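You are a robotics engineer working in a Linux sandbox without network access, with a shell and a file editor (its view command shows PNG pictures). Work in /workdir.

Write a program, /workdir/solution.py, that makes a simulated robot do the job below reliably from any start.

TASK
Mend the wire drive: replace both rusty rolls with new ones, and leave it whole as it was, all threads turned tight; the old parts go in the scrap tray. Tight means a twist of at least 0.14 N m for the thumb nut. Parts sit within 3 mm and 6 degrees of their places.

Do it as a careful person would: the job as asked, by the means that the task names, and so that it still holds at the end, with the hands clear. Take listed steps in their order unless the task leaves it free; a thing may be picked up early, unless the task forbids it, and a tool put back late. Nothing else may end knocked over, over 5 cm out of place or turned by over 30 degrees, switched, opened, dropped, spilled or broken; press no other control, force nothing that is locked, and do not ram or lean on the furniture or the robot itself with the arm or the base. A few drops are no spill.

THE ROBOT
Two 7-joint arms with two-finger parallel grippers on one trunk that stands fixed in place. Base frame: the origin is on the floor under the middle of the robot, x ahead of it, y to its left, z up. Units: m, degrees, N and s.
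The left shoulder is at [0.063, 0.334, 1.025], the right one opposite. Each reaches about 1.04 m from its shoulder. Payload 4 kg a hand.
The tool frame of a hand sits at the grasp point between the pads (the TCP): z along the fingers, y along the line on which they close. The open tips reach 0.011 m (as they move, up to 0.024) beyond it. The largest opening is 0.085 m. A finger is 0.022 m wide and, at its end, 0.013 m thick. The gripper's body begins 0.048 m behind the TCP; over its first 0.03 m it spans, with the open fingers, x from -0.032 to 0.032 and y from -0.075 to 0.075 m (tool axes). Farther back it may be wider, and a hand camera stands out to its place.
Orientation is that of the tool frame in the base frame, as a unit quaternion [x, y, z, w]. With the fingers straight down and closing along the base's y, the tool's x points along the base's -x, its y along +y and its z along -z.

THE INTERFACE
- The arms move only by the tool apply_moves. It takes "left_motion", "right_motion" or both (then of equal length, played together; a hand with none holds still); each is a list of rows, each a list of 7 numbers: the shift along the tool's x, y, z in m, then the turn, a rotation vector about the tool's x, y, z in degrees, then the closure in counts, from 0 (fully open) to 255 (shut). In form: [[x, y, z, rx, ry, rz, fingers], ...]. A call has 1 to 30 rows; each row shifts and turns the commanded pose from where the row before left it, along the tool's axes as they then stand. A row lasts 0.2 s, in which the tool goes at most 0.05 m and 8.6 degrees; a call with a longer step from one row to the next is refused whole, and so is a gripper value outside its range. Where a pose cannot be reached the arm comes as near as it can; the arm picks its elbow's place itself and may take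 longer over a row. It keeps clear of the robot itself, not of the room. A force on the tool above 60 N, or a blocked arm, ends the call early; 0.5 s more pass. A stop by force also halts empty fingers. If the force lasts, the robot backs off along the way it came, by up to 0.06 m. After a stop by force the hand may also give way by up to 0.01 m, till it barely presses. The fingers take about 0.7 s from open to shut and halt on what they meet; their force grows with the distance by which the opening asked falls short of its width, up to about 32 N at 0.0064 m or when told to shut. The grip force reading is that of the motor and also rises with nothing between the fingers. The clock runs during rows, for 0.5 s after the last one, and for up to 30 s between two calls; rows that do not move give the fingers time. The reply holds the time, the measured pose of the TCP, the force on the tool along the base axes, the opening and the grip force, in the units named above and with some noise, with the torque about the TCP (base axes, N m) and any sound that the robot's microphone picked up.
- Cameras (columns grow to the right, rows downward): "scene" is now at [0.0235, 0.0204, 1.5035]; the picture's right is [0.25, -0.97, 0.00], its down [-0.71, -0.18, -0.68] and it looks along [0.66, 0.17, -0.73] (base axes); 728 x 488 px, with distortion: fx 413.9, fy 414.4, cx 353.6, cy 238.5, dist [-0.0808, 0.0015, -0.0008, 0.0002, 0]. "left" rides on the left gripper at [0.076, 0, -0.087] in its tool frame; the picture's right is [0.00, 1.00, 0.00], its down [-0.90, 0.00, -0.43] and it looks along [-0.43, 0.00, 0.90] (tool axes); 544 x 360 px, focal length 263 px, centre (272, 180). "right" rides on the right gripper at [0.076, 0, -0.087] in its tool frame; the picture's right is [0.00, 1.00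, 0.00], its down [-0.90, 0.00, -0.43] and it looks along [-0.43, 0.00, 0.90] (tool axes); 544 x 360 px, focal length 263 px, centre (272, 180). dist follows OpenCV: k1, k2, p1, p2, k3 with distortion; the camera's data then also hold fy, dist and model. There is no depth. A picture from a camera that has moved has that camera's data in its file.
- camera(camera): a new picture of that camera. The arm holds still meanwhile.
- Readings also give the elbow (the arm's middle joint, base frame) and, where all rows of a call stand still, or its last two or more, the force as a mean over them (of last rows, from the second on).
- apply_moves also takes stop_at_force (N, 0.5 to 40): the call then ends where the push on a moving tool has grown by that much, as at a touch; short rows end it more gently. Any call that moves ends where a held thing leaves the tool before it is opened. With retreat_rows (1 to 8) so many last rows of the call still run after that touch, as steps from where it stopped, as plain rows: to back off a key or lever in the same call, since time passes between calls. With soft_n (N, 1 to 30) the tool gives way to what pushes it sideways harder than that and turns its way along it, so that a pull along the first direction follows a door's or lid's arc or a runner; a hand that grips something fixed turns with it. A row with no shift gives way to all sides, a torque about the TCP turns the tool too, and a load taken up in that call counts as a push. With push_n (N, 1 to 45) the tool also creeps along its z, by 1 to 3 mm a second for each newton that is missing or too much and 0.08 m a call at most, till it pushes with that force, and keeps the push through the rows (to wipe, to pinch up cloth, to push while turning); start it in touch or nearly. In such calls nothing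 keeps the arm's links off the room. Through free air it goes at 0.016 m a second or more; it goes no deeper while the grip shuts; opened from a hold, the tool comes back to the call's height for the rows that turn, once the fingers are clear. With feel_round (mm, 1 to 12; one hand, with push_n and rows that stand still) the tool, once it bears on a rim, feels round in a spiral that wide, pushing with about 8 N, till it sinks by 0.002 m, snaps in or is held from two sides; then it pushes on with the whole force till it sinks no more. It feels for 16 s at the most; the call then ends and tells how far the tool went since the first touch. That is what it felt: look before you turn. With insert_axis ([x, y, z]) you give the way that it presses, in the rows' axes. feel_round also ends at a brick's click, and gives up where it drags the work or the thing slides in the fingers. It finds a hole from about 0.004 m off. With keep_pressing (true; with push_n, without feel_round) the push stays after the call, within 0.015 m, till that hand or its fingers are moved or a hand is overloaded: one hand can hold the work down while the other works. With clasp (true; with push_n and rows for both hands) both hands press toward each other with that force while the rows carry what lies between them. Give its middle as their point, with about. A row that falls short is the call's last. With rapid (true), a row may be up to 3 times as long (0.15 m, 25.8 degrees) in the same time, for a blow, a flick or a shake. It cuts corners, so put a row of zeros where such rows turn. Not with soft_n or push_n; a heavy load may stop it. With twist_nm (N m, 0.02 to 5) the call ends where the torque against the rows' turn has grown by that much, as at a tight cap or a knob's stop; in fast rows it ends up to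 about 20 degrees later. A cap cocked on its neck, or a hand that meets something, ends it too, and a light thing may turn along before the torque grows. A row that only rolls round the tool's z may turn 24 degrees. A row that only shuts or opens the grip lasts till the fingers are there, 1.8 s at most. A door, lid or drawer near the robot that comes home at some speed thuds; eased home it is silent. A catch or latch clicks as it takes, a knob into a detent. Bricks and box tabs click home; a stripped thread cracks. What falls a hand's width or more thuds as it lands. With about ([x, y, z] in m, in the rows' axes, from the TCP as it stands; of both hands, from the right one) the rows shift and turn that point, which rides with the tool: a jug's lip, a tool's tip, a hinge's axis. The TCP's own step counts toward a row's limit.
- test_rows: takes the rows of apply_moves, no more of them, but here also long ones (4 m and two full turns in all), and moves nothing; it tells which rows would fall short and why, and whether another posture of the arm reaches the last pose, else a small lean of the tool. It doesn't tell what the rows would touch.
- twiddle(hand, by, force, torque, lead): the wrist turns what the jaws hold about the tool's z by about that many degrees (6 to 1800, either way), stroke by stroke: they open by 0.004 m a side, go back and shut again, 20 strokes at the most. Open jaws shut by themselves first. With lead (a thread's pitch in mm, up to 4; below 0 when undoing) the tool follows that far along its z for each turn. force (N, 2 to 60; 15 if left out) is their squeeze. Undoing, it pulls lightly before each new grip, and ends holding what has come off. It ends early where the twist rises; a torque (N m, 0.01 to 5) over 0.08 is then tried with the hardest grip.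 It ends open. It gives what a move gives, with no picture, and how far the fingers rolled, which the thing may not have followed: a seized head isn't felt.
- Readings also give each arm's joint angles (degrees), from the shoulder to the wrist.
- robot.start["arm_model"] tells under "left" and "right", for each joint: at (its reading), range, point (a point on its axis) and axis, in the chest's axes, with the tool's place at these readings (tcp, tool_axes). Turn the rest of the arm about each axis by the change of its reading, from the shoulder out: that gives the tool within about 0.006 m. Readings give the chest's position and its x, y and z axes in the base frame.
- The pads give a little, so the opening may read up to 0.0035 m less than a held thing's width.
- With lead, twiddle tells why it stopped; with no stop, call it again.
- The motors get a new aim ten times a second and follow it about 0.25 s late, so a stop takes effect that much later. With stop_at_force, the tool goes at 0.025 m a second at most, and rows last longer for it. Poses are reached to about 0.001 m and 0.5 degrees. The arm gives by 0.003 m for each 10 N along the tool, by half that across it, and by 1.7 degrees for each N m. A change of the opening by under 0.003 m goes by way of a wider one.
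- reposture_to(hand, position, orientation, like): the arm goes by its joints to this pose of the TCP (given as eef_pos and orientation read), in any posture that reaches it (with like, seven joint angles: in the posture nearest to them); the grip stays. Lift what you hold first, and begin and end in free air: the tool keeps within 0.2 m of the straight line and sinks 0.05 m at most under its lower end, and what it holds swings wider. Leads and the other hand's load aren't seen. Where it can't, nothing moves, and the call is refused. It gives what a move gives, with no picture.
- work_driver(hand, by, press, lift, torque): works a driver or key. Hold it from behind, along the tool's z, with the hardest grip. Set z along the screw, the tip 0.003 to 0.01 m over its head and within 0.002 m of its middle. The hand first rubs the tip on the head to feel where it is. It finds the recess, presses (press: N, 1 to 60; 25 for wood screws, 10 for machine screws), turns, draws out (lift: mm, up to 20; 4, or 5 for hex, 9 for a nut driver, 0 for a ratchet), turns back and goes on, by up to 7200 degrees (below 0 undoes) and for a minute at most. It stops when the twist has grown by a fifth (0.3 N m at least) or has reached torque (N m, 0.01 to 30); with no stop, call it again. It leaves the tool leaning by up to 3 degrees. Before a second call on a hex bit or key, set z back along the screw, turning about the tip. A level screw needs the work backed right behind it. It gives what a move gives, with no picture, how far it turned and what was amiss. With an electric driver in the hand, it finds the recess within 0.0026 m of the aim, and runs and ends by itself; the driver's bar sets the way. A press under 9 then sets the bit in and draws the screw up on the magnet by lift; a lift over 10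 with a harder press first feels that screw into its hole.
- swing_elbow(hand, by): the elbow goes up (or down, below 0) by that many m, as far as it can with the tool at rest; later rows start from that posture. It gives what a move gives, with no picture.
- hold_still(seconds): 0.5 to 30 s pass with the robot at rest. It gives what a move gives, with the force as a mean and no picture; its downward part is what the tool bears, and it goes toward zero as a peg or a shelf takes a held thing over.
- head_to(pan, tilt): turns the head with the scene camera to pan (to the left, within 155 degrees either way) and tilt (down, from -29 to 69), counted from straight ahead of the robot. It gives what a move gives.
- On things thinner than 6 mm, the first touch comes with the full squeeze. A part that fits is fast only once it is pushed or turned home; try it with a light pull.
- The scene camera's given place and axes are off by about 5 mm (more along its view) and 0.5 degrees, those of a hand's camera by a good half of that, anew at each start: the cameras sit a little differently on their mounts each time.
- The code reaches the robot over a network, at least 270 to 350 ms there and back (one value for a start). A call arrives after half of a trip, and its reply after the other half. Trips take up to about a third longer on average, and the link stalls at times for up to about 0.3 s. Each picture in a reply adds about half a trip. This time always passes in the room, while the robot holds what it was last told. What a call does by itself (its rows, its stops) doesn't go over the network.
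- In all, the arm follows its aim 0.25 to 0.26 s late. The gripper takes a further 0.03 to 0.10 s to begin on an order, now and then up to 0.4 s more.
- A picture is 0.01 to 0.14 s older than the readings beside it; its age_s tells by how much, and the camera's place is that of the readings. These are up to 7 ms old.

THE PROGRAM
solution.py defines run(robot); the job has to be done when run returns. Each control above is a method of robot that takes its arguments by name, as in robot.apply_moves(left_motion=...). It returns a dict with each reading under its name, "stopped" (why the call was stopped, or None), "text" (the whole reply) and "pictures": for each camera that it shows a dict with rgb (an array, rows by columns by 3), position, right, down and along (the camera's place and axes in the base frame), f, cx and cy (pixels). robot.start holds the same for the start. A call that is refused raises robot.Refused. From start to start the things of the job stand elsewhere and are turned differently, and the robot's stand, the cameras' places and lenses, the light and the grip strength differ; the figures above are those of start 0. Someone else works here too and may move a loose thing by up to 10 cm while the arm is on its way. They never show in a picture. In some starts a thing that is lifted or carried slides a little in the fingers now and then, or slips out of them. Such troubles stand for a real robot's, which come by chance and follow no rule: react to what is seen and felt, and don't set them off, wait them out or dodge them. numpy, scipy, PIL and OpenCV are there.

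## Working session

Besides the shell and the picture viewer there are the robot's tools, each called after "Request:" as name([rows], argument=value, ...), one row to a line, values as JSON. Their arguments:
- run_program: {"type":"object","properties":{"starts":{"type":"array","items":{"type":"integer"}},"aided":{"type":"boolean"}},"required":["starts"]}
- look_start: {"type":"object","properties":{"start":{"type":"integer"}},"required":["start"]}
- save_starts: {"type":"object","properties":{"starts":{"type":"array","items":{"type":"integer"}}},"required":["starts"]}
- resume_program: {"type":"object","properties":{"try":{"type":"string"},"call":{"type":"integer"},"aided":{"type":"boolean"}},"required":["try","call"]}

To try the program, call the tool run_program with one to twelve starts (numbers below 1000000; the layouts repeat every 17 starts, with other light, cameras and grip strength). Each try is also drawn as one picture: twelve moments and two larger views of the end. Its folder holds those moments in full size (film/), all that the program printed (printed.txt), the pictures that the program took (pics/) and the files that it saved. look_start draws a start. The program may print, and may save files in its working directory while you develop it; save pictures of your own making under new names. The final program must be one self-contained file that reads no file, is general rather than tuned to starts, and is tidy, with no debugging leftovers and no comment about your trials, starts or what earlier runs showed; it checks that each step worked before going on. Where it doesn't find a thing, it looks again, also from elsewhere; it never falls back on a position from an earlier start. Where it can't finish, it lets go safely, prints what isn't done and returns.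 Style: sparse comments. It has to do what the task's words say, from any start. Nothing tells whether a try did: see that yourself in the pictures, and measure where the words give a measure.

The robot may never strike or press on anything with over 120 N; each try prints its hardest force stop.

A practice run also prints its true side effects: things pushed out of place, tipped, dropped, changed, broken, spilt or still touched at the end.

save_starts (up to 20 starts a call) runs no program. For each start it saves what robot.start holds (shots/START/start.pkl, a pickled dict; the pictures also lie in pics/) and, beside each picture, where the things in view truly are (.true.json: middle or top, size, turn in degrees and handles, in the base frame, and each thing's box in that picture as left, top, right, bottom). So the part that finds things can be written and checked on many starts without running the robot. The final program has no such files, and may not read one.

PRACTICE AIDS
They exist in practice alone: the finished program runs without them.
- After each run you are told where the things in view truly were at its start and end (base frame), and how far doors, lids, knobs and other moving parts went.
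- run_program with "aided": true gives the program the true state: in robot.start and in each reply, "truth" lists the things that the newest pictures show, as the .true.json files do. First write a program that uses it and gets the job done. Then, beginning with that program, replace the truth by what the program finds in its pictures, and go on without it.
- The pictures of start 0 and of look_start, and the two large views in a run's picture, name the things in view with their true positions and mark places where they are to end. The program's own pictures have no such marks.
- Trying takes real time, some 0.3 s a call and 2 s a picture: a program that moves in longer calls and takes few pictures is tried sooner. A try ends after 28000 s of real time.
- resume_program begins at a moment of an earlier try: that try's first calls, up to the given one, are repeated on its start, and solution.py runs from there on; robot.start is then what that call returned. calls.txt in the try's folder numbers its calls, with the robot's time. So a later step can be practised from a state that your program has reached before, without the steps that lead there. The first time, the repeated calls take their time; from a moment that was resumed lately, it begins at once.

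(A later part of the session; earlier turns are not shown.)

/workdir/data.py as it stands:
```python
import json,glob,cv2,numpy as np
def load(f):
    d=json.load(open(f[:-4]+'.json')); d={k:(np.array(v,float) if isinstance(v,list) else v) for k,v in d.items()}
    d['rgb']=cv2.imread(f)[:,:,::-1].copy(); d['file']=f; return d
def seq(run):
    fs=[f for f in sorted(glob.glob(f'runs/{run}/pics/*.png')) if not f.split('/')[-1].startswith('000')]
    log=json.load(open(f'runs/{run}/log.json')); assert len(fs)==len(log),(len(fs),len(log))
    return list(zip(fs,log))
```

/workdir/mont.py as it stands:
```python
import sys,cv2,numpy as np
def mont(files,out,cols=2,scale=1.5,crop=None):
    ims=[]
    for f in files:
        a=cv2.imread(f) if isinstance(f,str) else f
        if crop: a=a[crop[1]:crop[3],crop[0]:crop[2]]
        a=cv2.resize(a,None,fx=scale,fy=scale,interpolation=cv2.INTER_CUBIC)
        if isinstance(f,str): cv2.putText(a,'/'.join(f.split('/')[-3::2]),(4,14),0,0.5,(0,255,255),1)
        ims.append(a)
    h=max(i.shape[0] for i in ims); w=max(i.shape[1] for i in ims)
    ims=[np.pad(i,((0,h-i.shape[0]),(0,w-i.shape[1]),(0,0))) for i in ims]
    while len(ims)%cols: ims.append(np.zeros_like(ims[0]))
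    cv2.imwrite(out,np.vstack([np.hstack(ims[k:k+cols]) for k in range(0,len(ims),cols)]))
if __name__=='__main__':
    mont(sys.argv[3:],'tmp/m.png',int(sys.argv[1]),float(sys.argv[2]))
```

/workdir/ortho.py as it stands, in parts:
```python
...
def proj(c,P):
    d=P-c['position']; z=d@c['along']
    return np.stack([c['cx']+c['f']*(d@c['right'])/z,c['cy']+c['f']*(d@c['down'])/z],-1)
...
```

View /workdir/tmp/m.png

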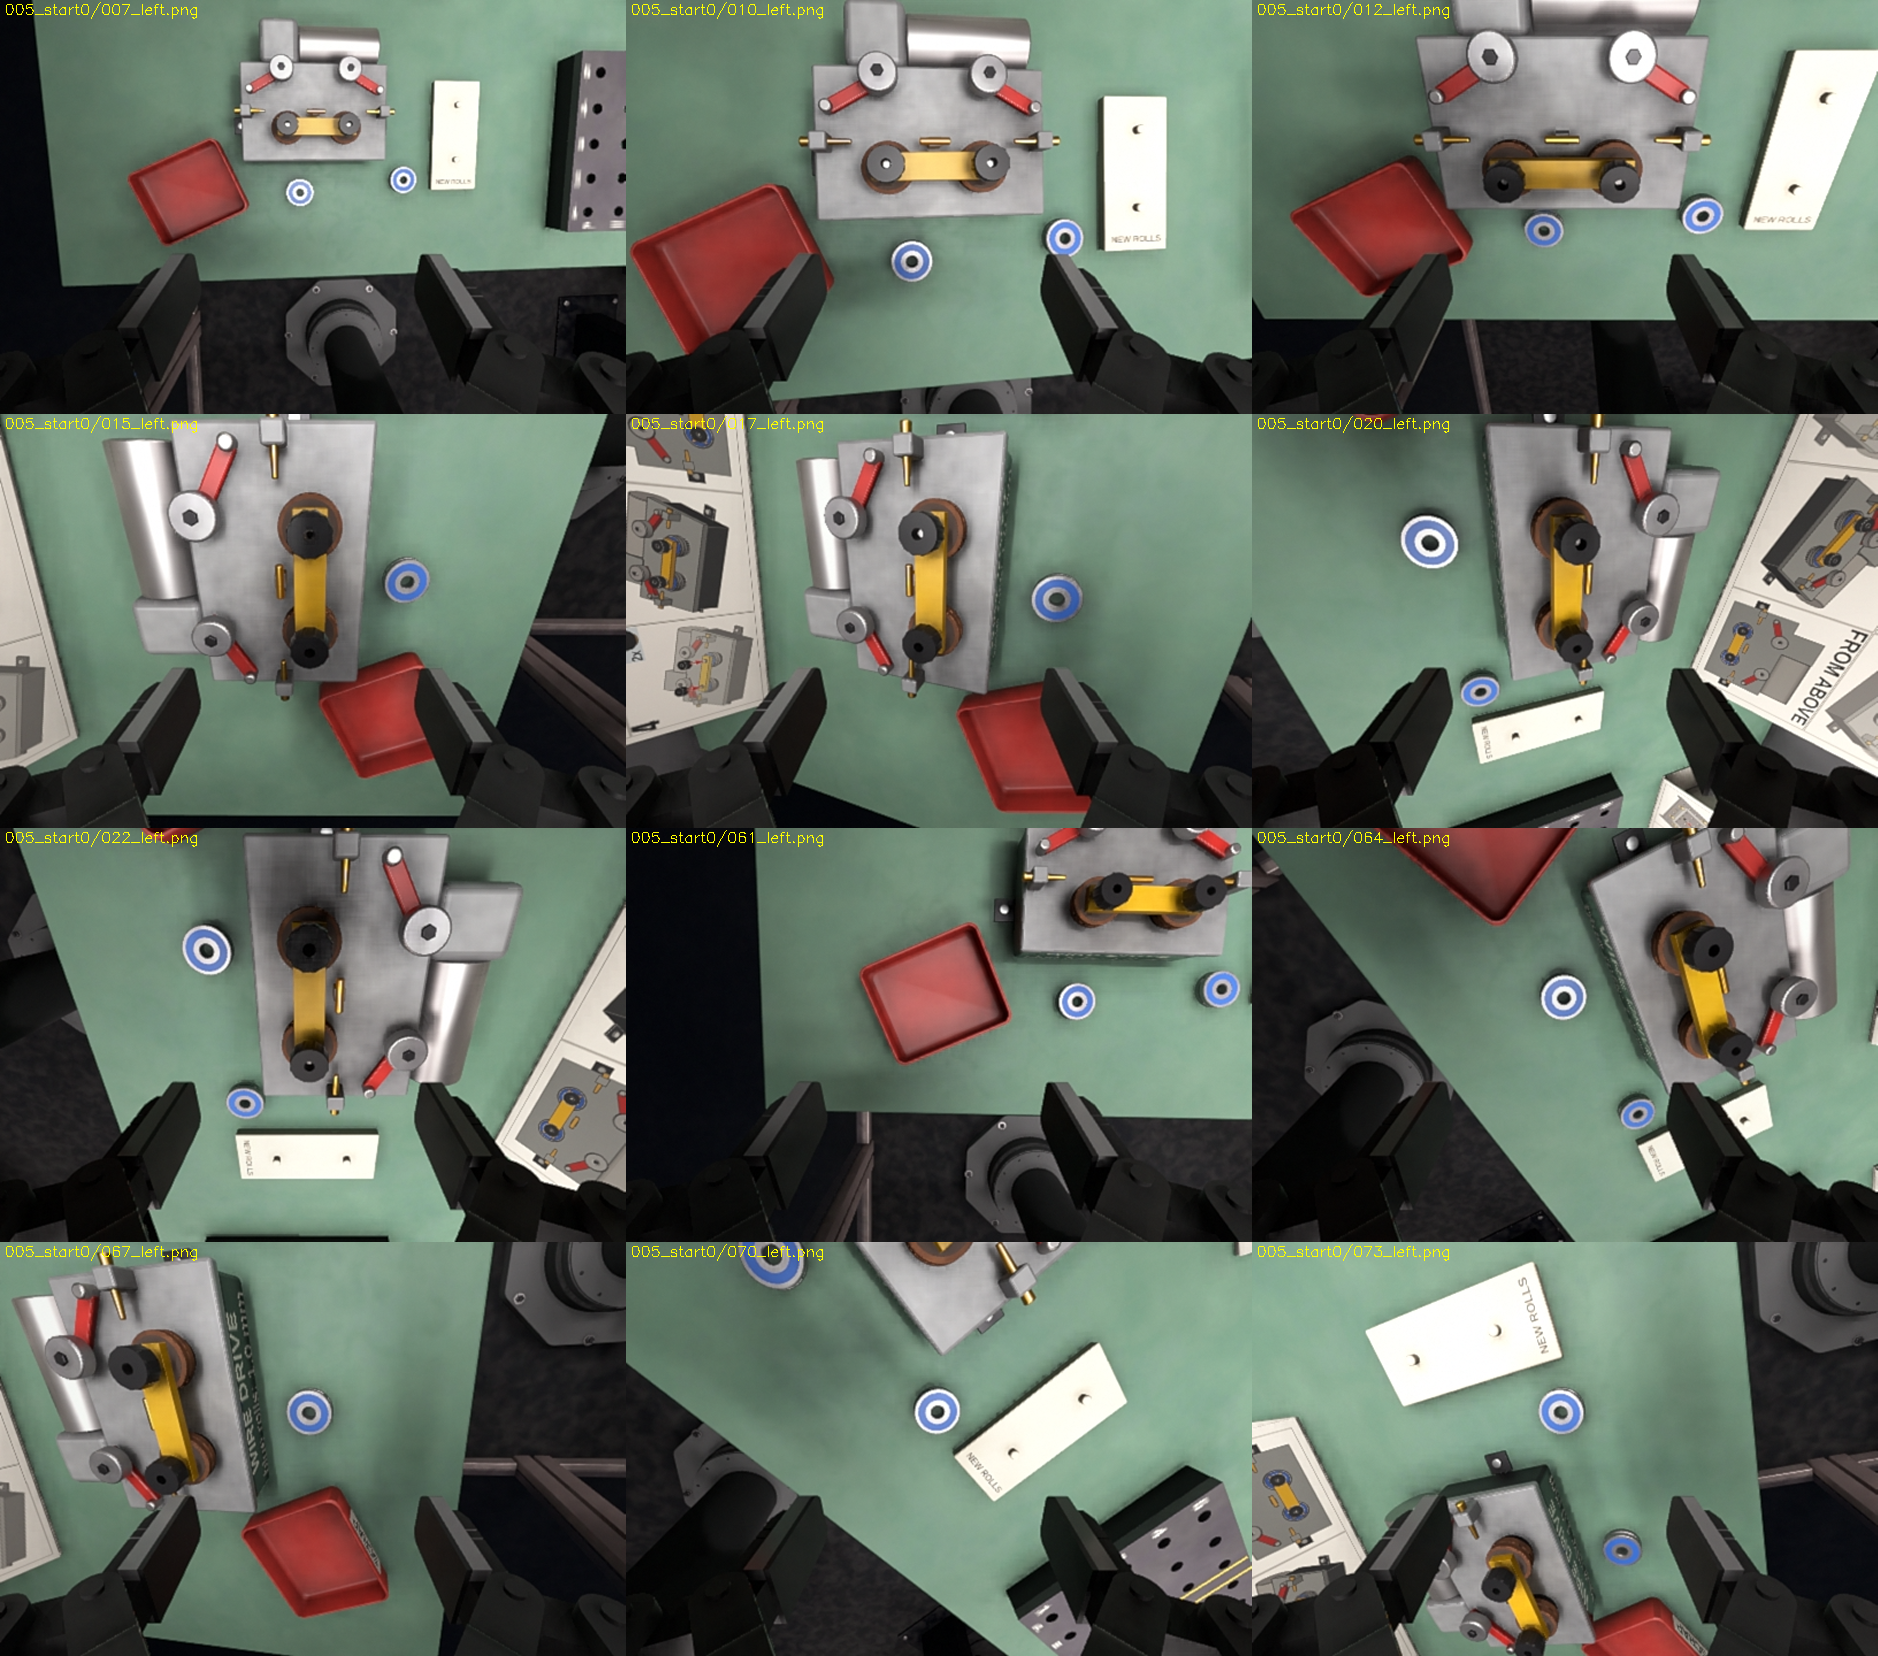

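```bash
cd /workdir; python3 -c "
from mont import *
from data import *
S=seq('008_start6')
mont([S[i][0] for i in (0,1,2,7,9,11,13,18,21,22,24,26,34,36,38,39,40,42,48,57)],'tmp/m.png',4,0.92)
"
```

```text
(no output)
```

View /workdir/tmp/m.png

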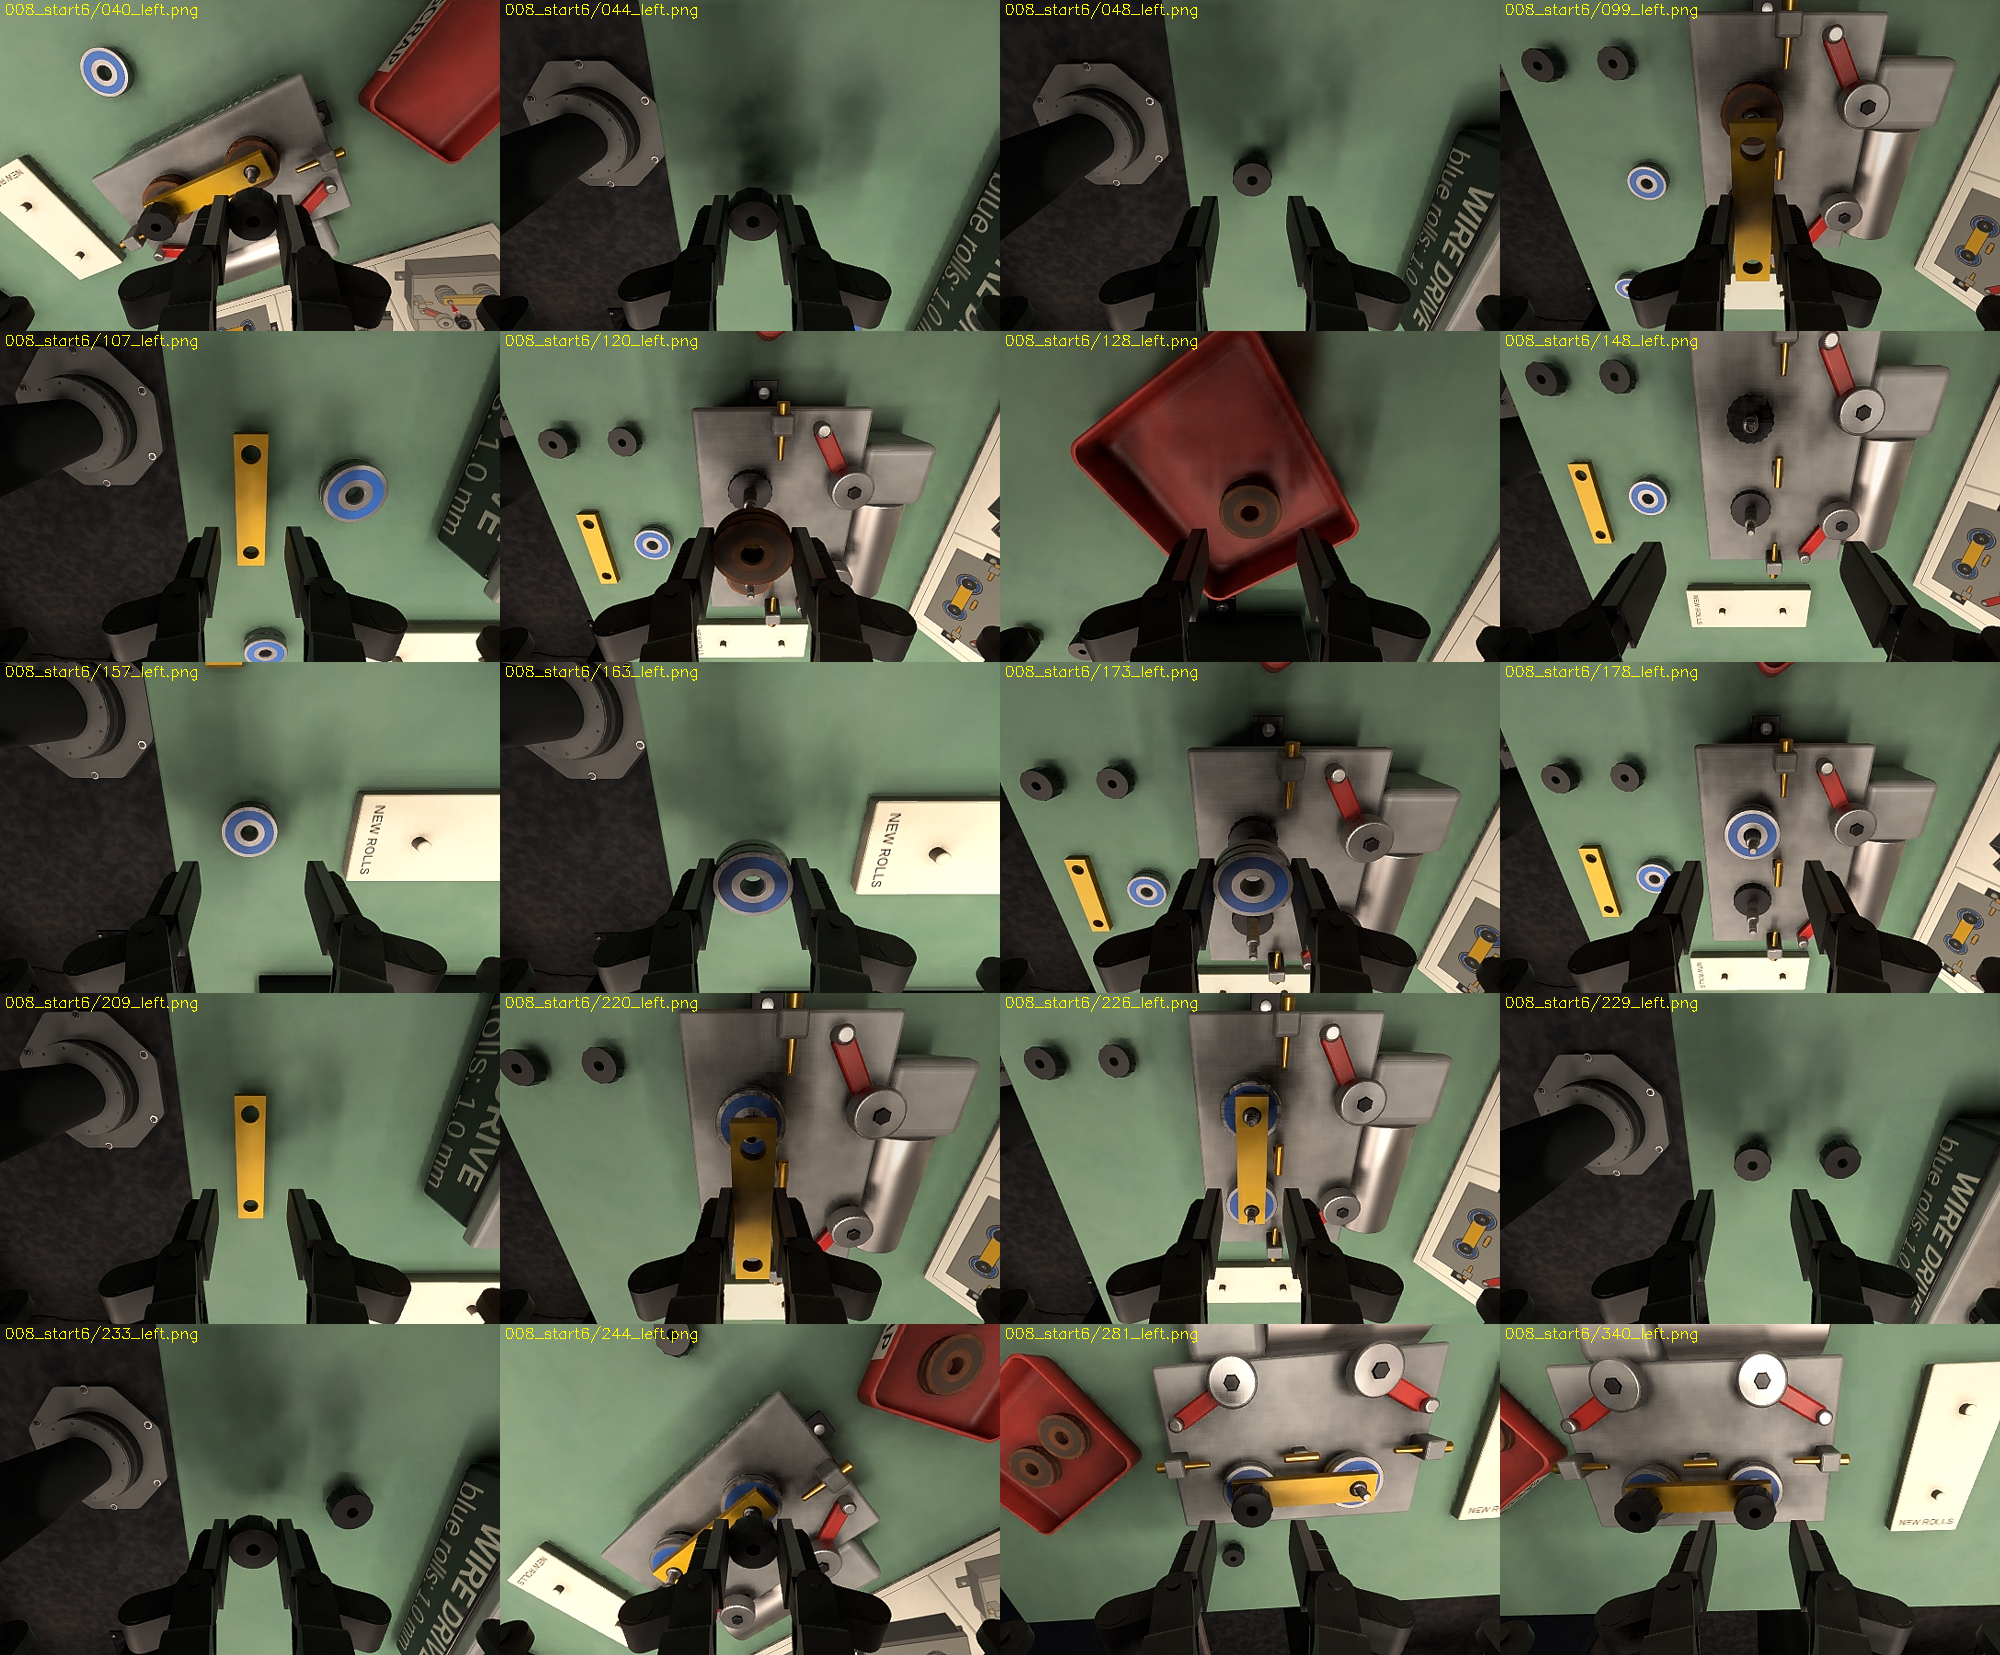

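```bash
cd /workdir; python3 -c "
import json,pickle,numpy as np
for i in range(17):
    s=pickle.load(open(f'shots/{i}/start.pkl','rb'))
    T={}
    for c in ('scene','left','right'):
        for t in json.load(open(f'shots/{i}/pics/000_{c}.true.json'))['things']:
            if 'centre' in t: T[(t['name'],tuple(t['centre']))]=t
    T=list(T.values())
    b=[t for t in T if t['name']=='keeper bar'][0]; c=np.array(b['centre'][:2]); a=np.radians(b['yaw']+90)
    side='left' if c[1]>-0.1 else 'right'
    sh=np.array([0.063,0.334 if side=='left' else -0.334]); M=np.array([[np.cos(a),np.sin(a)],[-np.sin(a),np.cos(a)]])
    o=''
    for t in T:
        if t['name'] in('new roll','scrap tray'):
            p=np.array(t['centre'][:2]); o+=' %s %s z%.3f t%d d=%.2f|'%(t['name'][:3],np.round(M@(p-c),3),t['centre'][2],t['tilt'],np.linalg.norm(p-sh))
    print(i,side,c,b['yaw'],'sh',np.round(M@(sh-c),2),o, [k for k in s['pictures'] if 'dist' in s['pictures'][k]],[round(s['pictures'][k]['f']) for k in s['pictures']], s['left_eef_pos'],s['right_eef_pos'])
print(s.keys()); print(s['pictures']['left'].keys()); print(s['arm_model']['left']['range'])
"
```

```text
0 left [0.704 0.17 ] -90.0 sh [-0.64  0.16]  new [-0.068 -0.137] z0.746 t0 d=0.65| new [-0.085  0.019] z0.746 t0 d=0.57| scr [-0.082  0.173] z0.755 t0 d=0.56| ['scene'] [414, 263, 263] [0.503, 0.3278, 1.0205] [0.3751, -0.0282, 1.0873]
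1 left [0.704 0.22 ] -90.0 sh [-0.64  0.11]  new [ 0.015 -0.286] z0.746 t0 d=0.77| new [-0.058 -0.063] z0.746 t0 d=0.61| scr [-0.049  0.213] z0.755 t0 d=0.60| ['scene'] [395, 263, 263] [0.4458, 0.3113, 1.0659] [0.451, -0.0892, 1.0748]
2 left [0.704 0.12 ] -90.0 sh [-0.64  0.21]  new [-0.166 -0.245] z0.746 t0 d=0.66| new [-0.102 -0.025] z0.746 t0 d=0.59| scr [-0.099  0.173] z0.755 t0 d=0.54| ['scene'] [384, 263, 263] [0.472, 0.2692, 1.0505] [0.45, -0.0945, 1.0713]
3 left [0.704 0.17 ] -90.0 sh [-0.64  0.16]  new [-0.015 -0.216] z0.758 t0 d=0.73| new [-0.07   0.024] z0.746 t0 d=0.59| scr [0.01  0.262] z0.755 t0 d=0.66| ['scene'] [397, 263, 263] [0.5114, 0.3629, 1.0197] [0.372, -0.0562, 1.1273]
4 left [0.704 0.12 ] -90.0 sh [-0.64  0.21]  new [ 0.056 -0.321] z0.746 t0 d=0.88| new [-0.142 -0.269] z0.746 t0 d=0.69| ['scene'] [421, 263, 263] [0.4029, 0.2208, 1.1119] [0.4347, -0.1498, 1.0994]
5 left [0.704 0.32 ] -90.0 sh [-0.64  0.01]  new [ 0.028 -0.125] z0.748 t7 d=0.68| new [-0.104  0.003] z0.746 t0 d=0.54| scr [0.011 0.234] z0.755 t0 d=0.69| ['scene'] [388, 263, 263] [0.5073, 0.5556, 1.021] [0.3744, 0.0376, 1.0578]
6 left [0.704 0.12 ] -90.0 sh [-0.64  0.21]  new [-0.157 -0.208] z0.746 t0 d=0.64| new [-0.106 -0.05 ] z0.746 t0 d=0.60| scr [0.023 0.219] z0.755 t0 d=0.66| ['scene'] [437, 263, 263] [0.4829, 0.2486, 1.032] [0.4482, -0.1024, 1.0549]
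7 left [0.704 0.17 ] -90.0 sh [-0.64  0.16]  new [-0.135 -0.073] z0.746 t0 d=0.56| new [-0.059 -0.126] z0.746 t0 d=0.65| scr [0.008 0.244] z0.755 t0 d=0.65| ['scene'] [405, 263, 263] [0.5035, 0.4187, 1.0616] [0.4483, -0.1017, 1.0674]
8 left [0.704 0.12 ] -90.0 sh [-0.64  0.21]  new [-0.031 -0.253] z0.758 t0 d=0.77| new [-0.101 -0.06 ] z0.746 t0 d=0.61| scr [-0.085  0.148] z0.755 t0 d=0.56| ['scene'] [361, 263, 263] [0.5265, 0.3524, 1.035] [0.4446, -0.1176, 1.1056]
9 right [ 0.654 -0.483] -135.0 sh [-0.52 -0.31]  new [-0.085 -0.287] z0.758 t0 d=0.44| new [-0.139  0.057] z0.746 t0 d=0.53| ['scene'] [414, 263, 263] [0.3761, -0.007, 1.0336] [0.3865, -0.4938, 1.1087]
10 right [ 0.548 -0.519] -135.0 sh [-0.47 -0.21]  new [-0.134 -0.078] z0.746 t0 d=0.37| new [-0.047 -0.315] z0.746 t0 d=0.44| ['scene'] [401, 263, 263] [0.3751, -0.0315, 1.0397] [0.4205, -0.5137, 1.1277]
11 left [0.704 0.07 ] -90.0 sh [-0.64  0.26]  new [-0.062 -0.041] z0.746 t0 d=0.65| new [-0.072 -0.126] z0.746 t0 d=0.69| ['scene'] [425, 263, 263] [0.42, 0.1877, 1.0991] [0.4288, -0.1659, 1.117]
12 left [0.704 0.12 ] -90.0 sh [-0.64  0.21]  new [-0.11  -0.161] z0.752 t20 d=0.65| new [-0.132  0.024] z0.746 t0 d=0.54| scr [0.043 0.231] z0.755 t0 d=0.68| ['scene'] [356, 263, 263] [0.4947, 0.3853, 1.0462] [0.4405, -0.1309, 1.0556]
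13 right [ 0.512 -0.483] -135.0 sh [-0.42 -0.21]  new [-0.134 -0.018] z0.746 t0 d=0.35| new [ 0.047 -0.218] z0.756 t37 d=0.47| scr [-0.1    0.211] z0.755 t0 d=0.53| ['scene'] [415, 263, 263] [0.5407, -0.0531, 1.084] [0.3719, -0.5346, 1.1102]
14 left [0.704 0.17 ] -90.0 sh [-0.64  0.16]  new [-0.106 -0.065] z0.746 t0 d=0.58| new [-0.142 -0.225] z0.746 t0 d=0.63| scr [-0.039  0.187] z0.755 t0 d=0.60| ['scene'] [421, 263, 263] [0.422, 0.3427, 1.1242] [0.4498, -0.0951, 1.1053]
15 left [0.704 0.12 ] -90.0 sh [-0.64  0.21]  new [-0.085  0.014] z0.746 t0 d=0.59| new [ 0.024 -0.29 ] z0.746 t0 d=0.83| scr [0.049 0.233] z0.755 t0 d=0.69| ['scene'] [381, 263, 263] [0.4974, 0.3817, 1.0701] [0.4463, -0.1112, 1.0873]
16 right [ 0.653 -0.342] -135.0 sh [-0.42 -0.41]  new [0.011 0.117] z0.750 t14 d=0.68| new [ 0.049 -0.171] z0.758 t0 d=0.53| ['scene'] [425, 263, 263] [0.3741, -0.0401, 0.9976] [0.4223, -0.4669, 1.1173]
dict_keys(['stopped', 'text', 'time_s', 'left_eef_pos', 'left_orientation', 'left_force', 'left_ft_torque', 'left_grip_width', 'left_finger_force', 'left_joint angles', 'left_elbow', 'right_eef_pos', 'right_orientation', 'right_force', 'right_ft_torque', 'right_grip_width', 'right_finger_force', 'right_joint angles', 'right_elbow', 'chest position', 'chest axes', 'head pan, tilt', 'pictures', 'arm_model'])
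dict_keys(['position', 'right', 'down', 'along', 'f', 'cx', 'cy', 'age_s', 'rgb'])
[[-175.0, 175.0], [-126.0, 126.0], [-175.0, 175.0], [2.0, 145.0], [-175.0, 175.0], [-117.0, 117.0], [-175.0, 175.0]]
```

```bash
cd /workdir; cat > tmp/cs.py <<'E'
import sys; sys.path.insert(0,'.')
from data import *; from ortho import *
import numpy as np
def at(c,P):
    uv=np.round(proj(c,np.array(P))).astype(int); ok=(uv[:,0]>0)&(uv[:,0]<543)&(uv[:,1]>0)&(uv[:,1]<205)
    return c['rgb'][uv[ok,1],uv[ok,0]].astype(float)
ring=lambda p,r,dz: np.array(p)+np.array([[r*np.cos(a),r*np.sin(a),dz] for a in np.linspace(0,6.28,16)])
for run in ['005_start0','005_start12','005_start13','005_start16','008_start2','008_start6','008_start7','008_start14','008_start15']:
    D={}
    for f,l in seq(run):
        if 'scene' in f: continue
        c=load(f); T=l[2] if run<'006' else l[1]
        for t in T:
            if 'centre' not in t or t['tilt']>3: continue
            p=t['centre']
            if t['name']=='new roll':
                D.setdefault('blue',[]).append(at(c,ring(p,0.0135,0.006)))
                if p[2]<0.75: D.setdefault('green',[]).append(at(c,ring(p,0.035,-0.006)))
            if t['name']=='keeper bar': D.setdefault('yel',[]).append(at(c,ring(p,0.004,0.004)))
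            if t['name']=='thumb nut': D.setdefault('nut',[]).append(at(c,ring(p,0.008,0.009)))
            if t['name']=='scrap tray': D.setdefault('red',[]).append(at(c,ring(p,0.04,-0.011)))
            if t['name']=='rusty roll' and p[2]<0.8: D.setdefault('rust',[]).append(at(c,ring(p,0.013,0.006))); D.setdefault('rust2',[]).append(at(c,ring(p,0.018,0.006)))
    print(run)
    for k,v in D.items():
        v=np.vstack(v)+1
        if len(v)<5: continue
        pc=lambda a: np.round(np.percentile(a,[15,50,85]),2)
        print('  %-6s'%k,np.median(v,0),'max',pc(v.max(1)),'lr',pc(np.log(v[:,0]/v[:,1])),'lb',pc(np.log(v[:,2]/v[:,1])))
E
python3 tmp/cs.py
```

```text
005_start0
  blue   [129. 149. 215.] max [178. 216. 250.] lr [-0.35 -0.15 -0.03] lb [0.06 0.33 0.49]
  green  [119. 147. 127.] max [120.75 147.   164.25] lr [-0.23 -0.21 -0.19] lb [-0.16 -0.14 -0.12]
  yel    [237.  186.   54.5] max [180.7 237.  255. ] lr [0.15 0.24 0.27] lb [-1.47 -1.14 -0.52]
  nut    [53. 51. 52.] max [ 40.65  53.   117.  ] lr [0.02 0.04 0.06] lb [0.   0.01 0.04]
  red    [157.5  72.5  69.5] max [134.65 157.5  184.4 ] lr [0.6  0.76 1.06] lb [-0.08 -0.04 -0.03]
005_start12
  blue   [102. 122. 170.] max [138. 170. 186.] lr [-0.36 -0.19 -0.11] lb [0.26 0.34 0.45]
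  green  [119. 138. 107.] max [118.1 138.  150.9] lr [-0.18 -0.16 -0.14] lb [-0.27 -0.26 -0.24]
  yel    [232.5 178.   59. ] max [178.   232.5  241.15] lr [0.15 0.25 0.31] lb [-1.45 -1.12 -0.55]
  nut    [62. 56. 52.] max [ 37.6  62.  123.4] lr [0.08 0.09 0.12] lb [-0.11 -0.1  -0.07]
  red    [171.  68.  57.] max [150.4 171.  180.3] lr [0.63 0.86 1.03] lb [-0.19 -0.16 -0.14]
005_start13
  blue   [ 54.   66.5 110. ] max [ 90.35 110.   130.  ] lr [-0.53 -0.23  0.  ] lb [0.09 0.42 0.57]
  green  [63. 78. 63.] max [65.  78.  86.1] lr [-0.23 -0.22 -0.2 ] lb [-0.23 -0.21 -0.2 ]
  yel    [128.5  97.   31. ] max [ 91.65 128.5  152.35] lr [0.26 0.29 0.33] lb [-1.59 -0.99 -0.89]
  nut    [30. 27. 27.] max [13. 30. 49.] lr [0.01 0.04 0.09] lb [-0.08 -0.05  0.  ]
  red    [84. 28. 24.] max [70.6 84.  97.8] lr [0.72 1.1  1.24] lb [-0.23 -0.15 -0.09]
005_start16
  blue   [ 74.5 101.  164. ] max [126.55 164.   174.15] lr [-0.37 -0.28 -0.15] lb [0.37 0.5  0.55]
  yel    [160.  118.5  51. ] max [134.2 160.  184. ] lr [0.27 0.29 0.32] lb [-1.41 -0.88 -0.75]
  nut    [51. 48. 49.] max [24. 51. 65.] lr [0.02 0.04 0.07] lb [0.   0.02 0.05]
  red    [111.  42.  39.] max [ 84.6 111.  126. ] lr [0.66 1.06 1.18] lb [-0.12 -0.07 -0.03]
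008_start2
  blue   [ 89. 123. 188.] max [ 75. 188. 209.] lr [-0.43 -0.3  -0.03] lb [0.15 0.44 0.53]
  green  [112. 141. 118.] max [126. 141. 154.] lr [-0.25 -0.23 -0.21] lb [-0.19 -0.18 -0.16]
  yel    [209. 163.  56.] max [125. 209. 232.] lr [0.19 0.25 0.29] lb [-1.16 -1.01 -0.91]
  nut    [60. 58. 58.] max [41. 60. 76.] lr [0.01 0.03 0.05] lb [-0.02 -0.01  0.  ]
  red    [117.   52.5  47. ] max [ 66.25 117.   146.  ] lr [0.49 0.81 1.08] lb [-0.21 -0.1  -0.06]
  rust   [74. 60. 52.] max [57. 74. 78.] lr [0.2  0.21 0.23] lb [-0.16 -0.14 -0.12]
  rust2  [90.  61.  45.5] max [ 61.15  90.   103.85] lr [0.36 0.41 0.45] lb [-0.33 -0.29 -0.24]
008_start6
  blue   [70. 76. 91.] max [ 56. 108. 189.] lr [-0.39 -0.2   0.29] lb [-1.02  0.38  0.49]
  green  [117.  139.  108.5] max [118. 139. 154.] lr [-0.18 -0.17 -0.16] lb [-0.26 -0.25 -0.23]
  yel    [229. 169.  57.] max [142. 229. 253.] lr [0.27 0.3  0.36] lb [-1.29 -1.06 -0.98]
  nut    [59. 54. 50.] max [40. 59. 83.] lr [0.07 0.1  0.11] lb [-0.1  -0.08 -0.07]
  red    [95. 40. 33.] max [ 73.4  95.  131. ] lr [0.69 1.   1.15] lb [-0.33 -0.19 -0.14]
  rust   [78. 55. 40.] max [64. 78. 98.] lr [0.29 0.38 0.5 ] lb [-0.42 -0.29 -0.21]
  rust2  [69.  48.5 36.5] max [44. 69. 86.] lr [0.29 0.48 0.72] lb [-0.5  -0.33 -0.21]
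008_start7
  blue   [ 91.  95. 110.] max [ 78. 138. 231.] lr [-0.38 -0.2   0.29] lb [-1.08  0.4   0.51]
  green  [135. 168. 144.] max [142.6 168.  187. ] lr [-0.23 -0.21 -0.19] lb [-0.17 -0.16 -0.13]
  yel    [245. 191.  71.] max [154. 245. 256.] lr [0.19 0.24 0.29] lb [-1.19 -0.97 -0.87]
  nut    [72. 70. 70.] max [57.  72.5 90. ] lr [0.01 0.03 0.05] lb [-0.02  0.    0.02]
  red    [122.  49.  45.] max [ 71.4 122.  141. ] lr [0.47 0.83 1.01] lb [-0.12 -0.08 -0.03]
  rust   [64. 49. 42.] max [59.  64.  68.8] lr [0.22 0.24 0.29] lb [-0.19 -0.14 -0.12]
  rust2  [83. 45. 38.] max [ 54.5   83.   113.75] lr [0.28 0.4  0.87] lb [-0.27 -0.21 -0.13]
008_start14
  blue   [ 72.  82. 104.] max [ 48. 124. 231.] lr [-0.48 -0.28  0.21] lb [-0.75  0.45  0.6 ]
  green  [122.5 159.  143. ] max [135.65 159.   173.35] lr [-0.27 -0.26 -0.24] lb [-0.13 -0.12 -0.1 ]
  yel    [202. 163.  64.] max [125.  202.  236.3] lr [0.17 0.22 0.26] lb [-1.1  -0.95 -0.81]
  nut    [63. 63. 66.] max [48.5 66.  84. ] lr [-0.02  0.    0.01] lb [0.03 0.05 0.06]
  red    [100.5  42.   40. ] max [ 66.1 100.5 130. ] lr [0.64 0.87 1.05] lb [-0.1  -0.03  0.  ]
  rust   [63. 51. 46.] max [51.45 63.   78.  ] lr [0.18 0.21 0.26] lb [-0.15 -0.1  -0.08]
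  rust2  [71.  50.5 42. ] max [55.45 71.   88.  ] lr [0.24 0.38 0.62] lb [-0.26 -0.18 -0.11]
008_start15
  blue   [112. 139. 207.] max [181. 207. 231.] lr [-0.35 -0.18 -0.03] lb [0.13 0.37 0.51]
  green  [105. 133. 118.] max [103. 133. 153.] lr [-0.27 -0.25 -0.19] lb [-0.13 -0.12 -0.08]
  yel    [194. 153.  60.] max [116. 194. 217.] lr [0.22 0.23 0.28] lb [-1.1  -0.93 -0.86]
  nut    [59. 60. 61.] max [39. 61. 79.] lr [-0.06  0.    0.02] lb [0.   0.04 0.06]
  red    [108.5  46.5  44.5] max [ 50.  108.5 124. ] lr [0.48 0.87 1.04] lb [-0.12 -0.02  0.01]
  rust   [68.5 55.  49. ] max [63.   68.5  77.25] lr [0.19 0.22 0.35] lb [-0.22 -0.1  -0.08]
  rust2  [73.5 50.5 44. ] max [ 57.05  73.5  106.95] lr [0.21 0.38 0.8 ] lb [-0.23 -0.13 -0.07]
```

```bash
cd /workdir; python3 -c "
from mont import *
from data import *
ims=[]
for r in ('008_start6','008_start2','008_start14'):
    S=seq(r)
    for tag in ('nut held','new held','rusty off','put rusty roll'):
        f=[f for f,l in S if l[0]==tag][0]
        a=cv2.imread(f)[140:300,190:350]; ims.append((255*(a/255.)**0.7).astype('uint8'))
mont(ims,'tmp/m.png',4,2.6)
"
```

```text
(no output)
```

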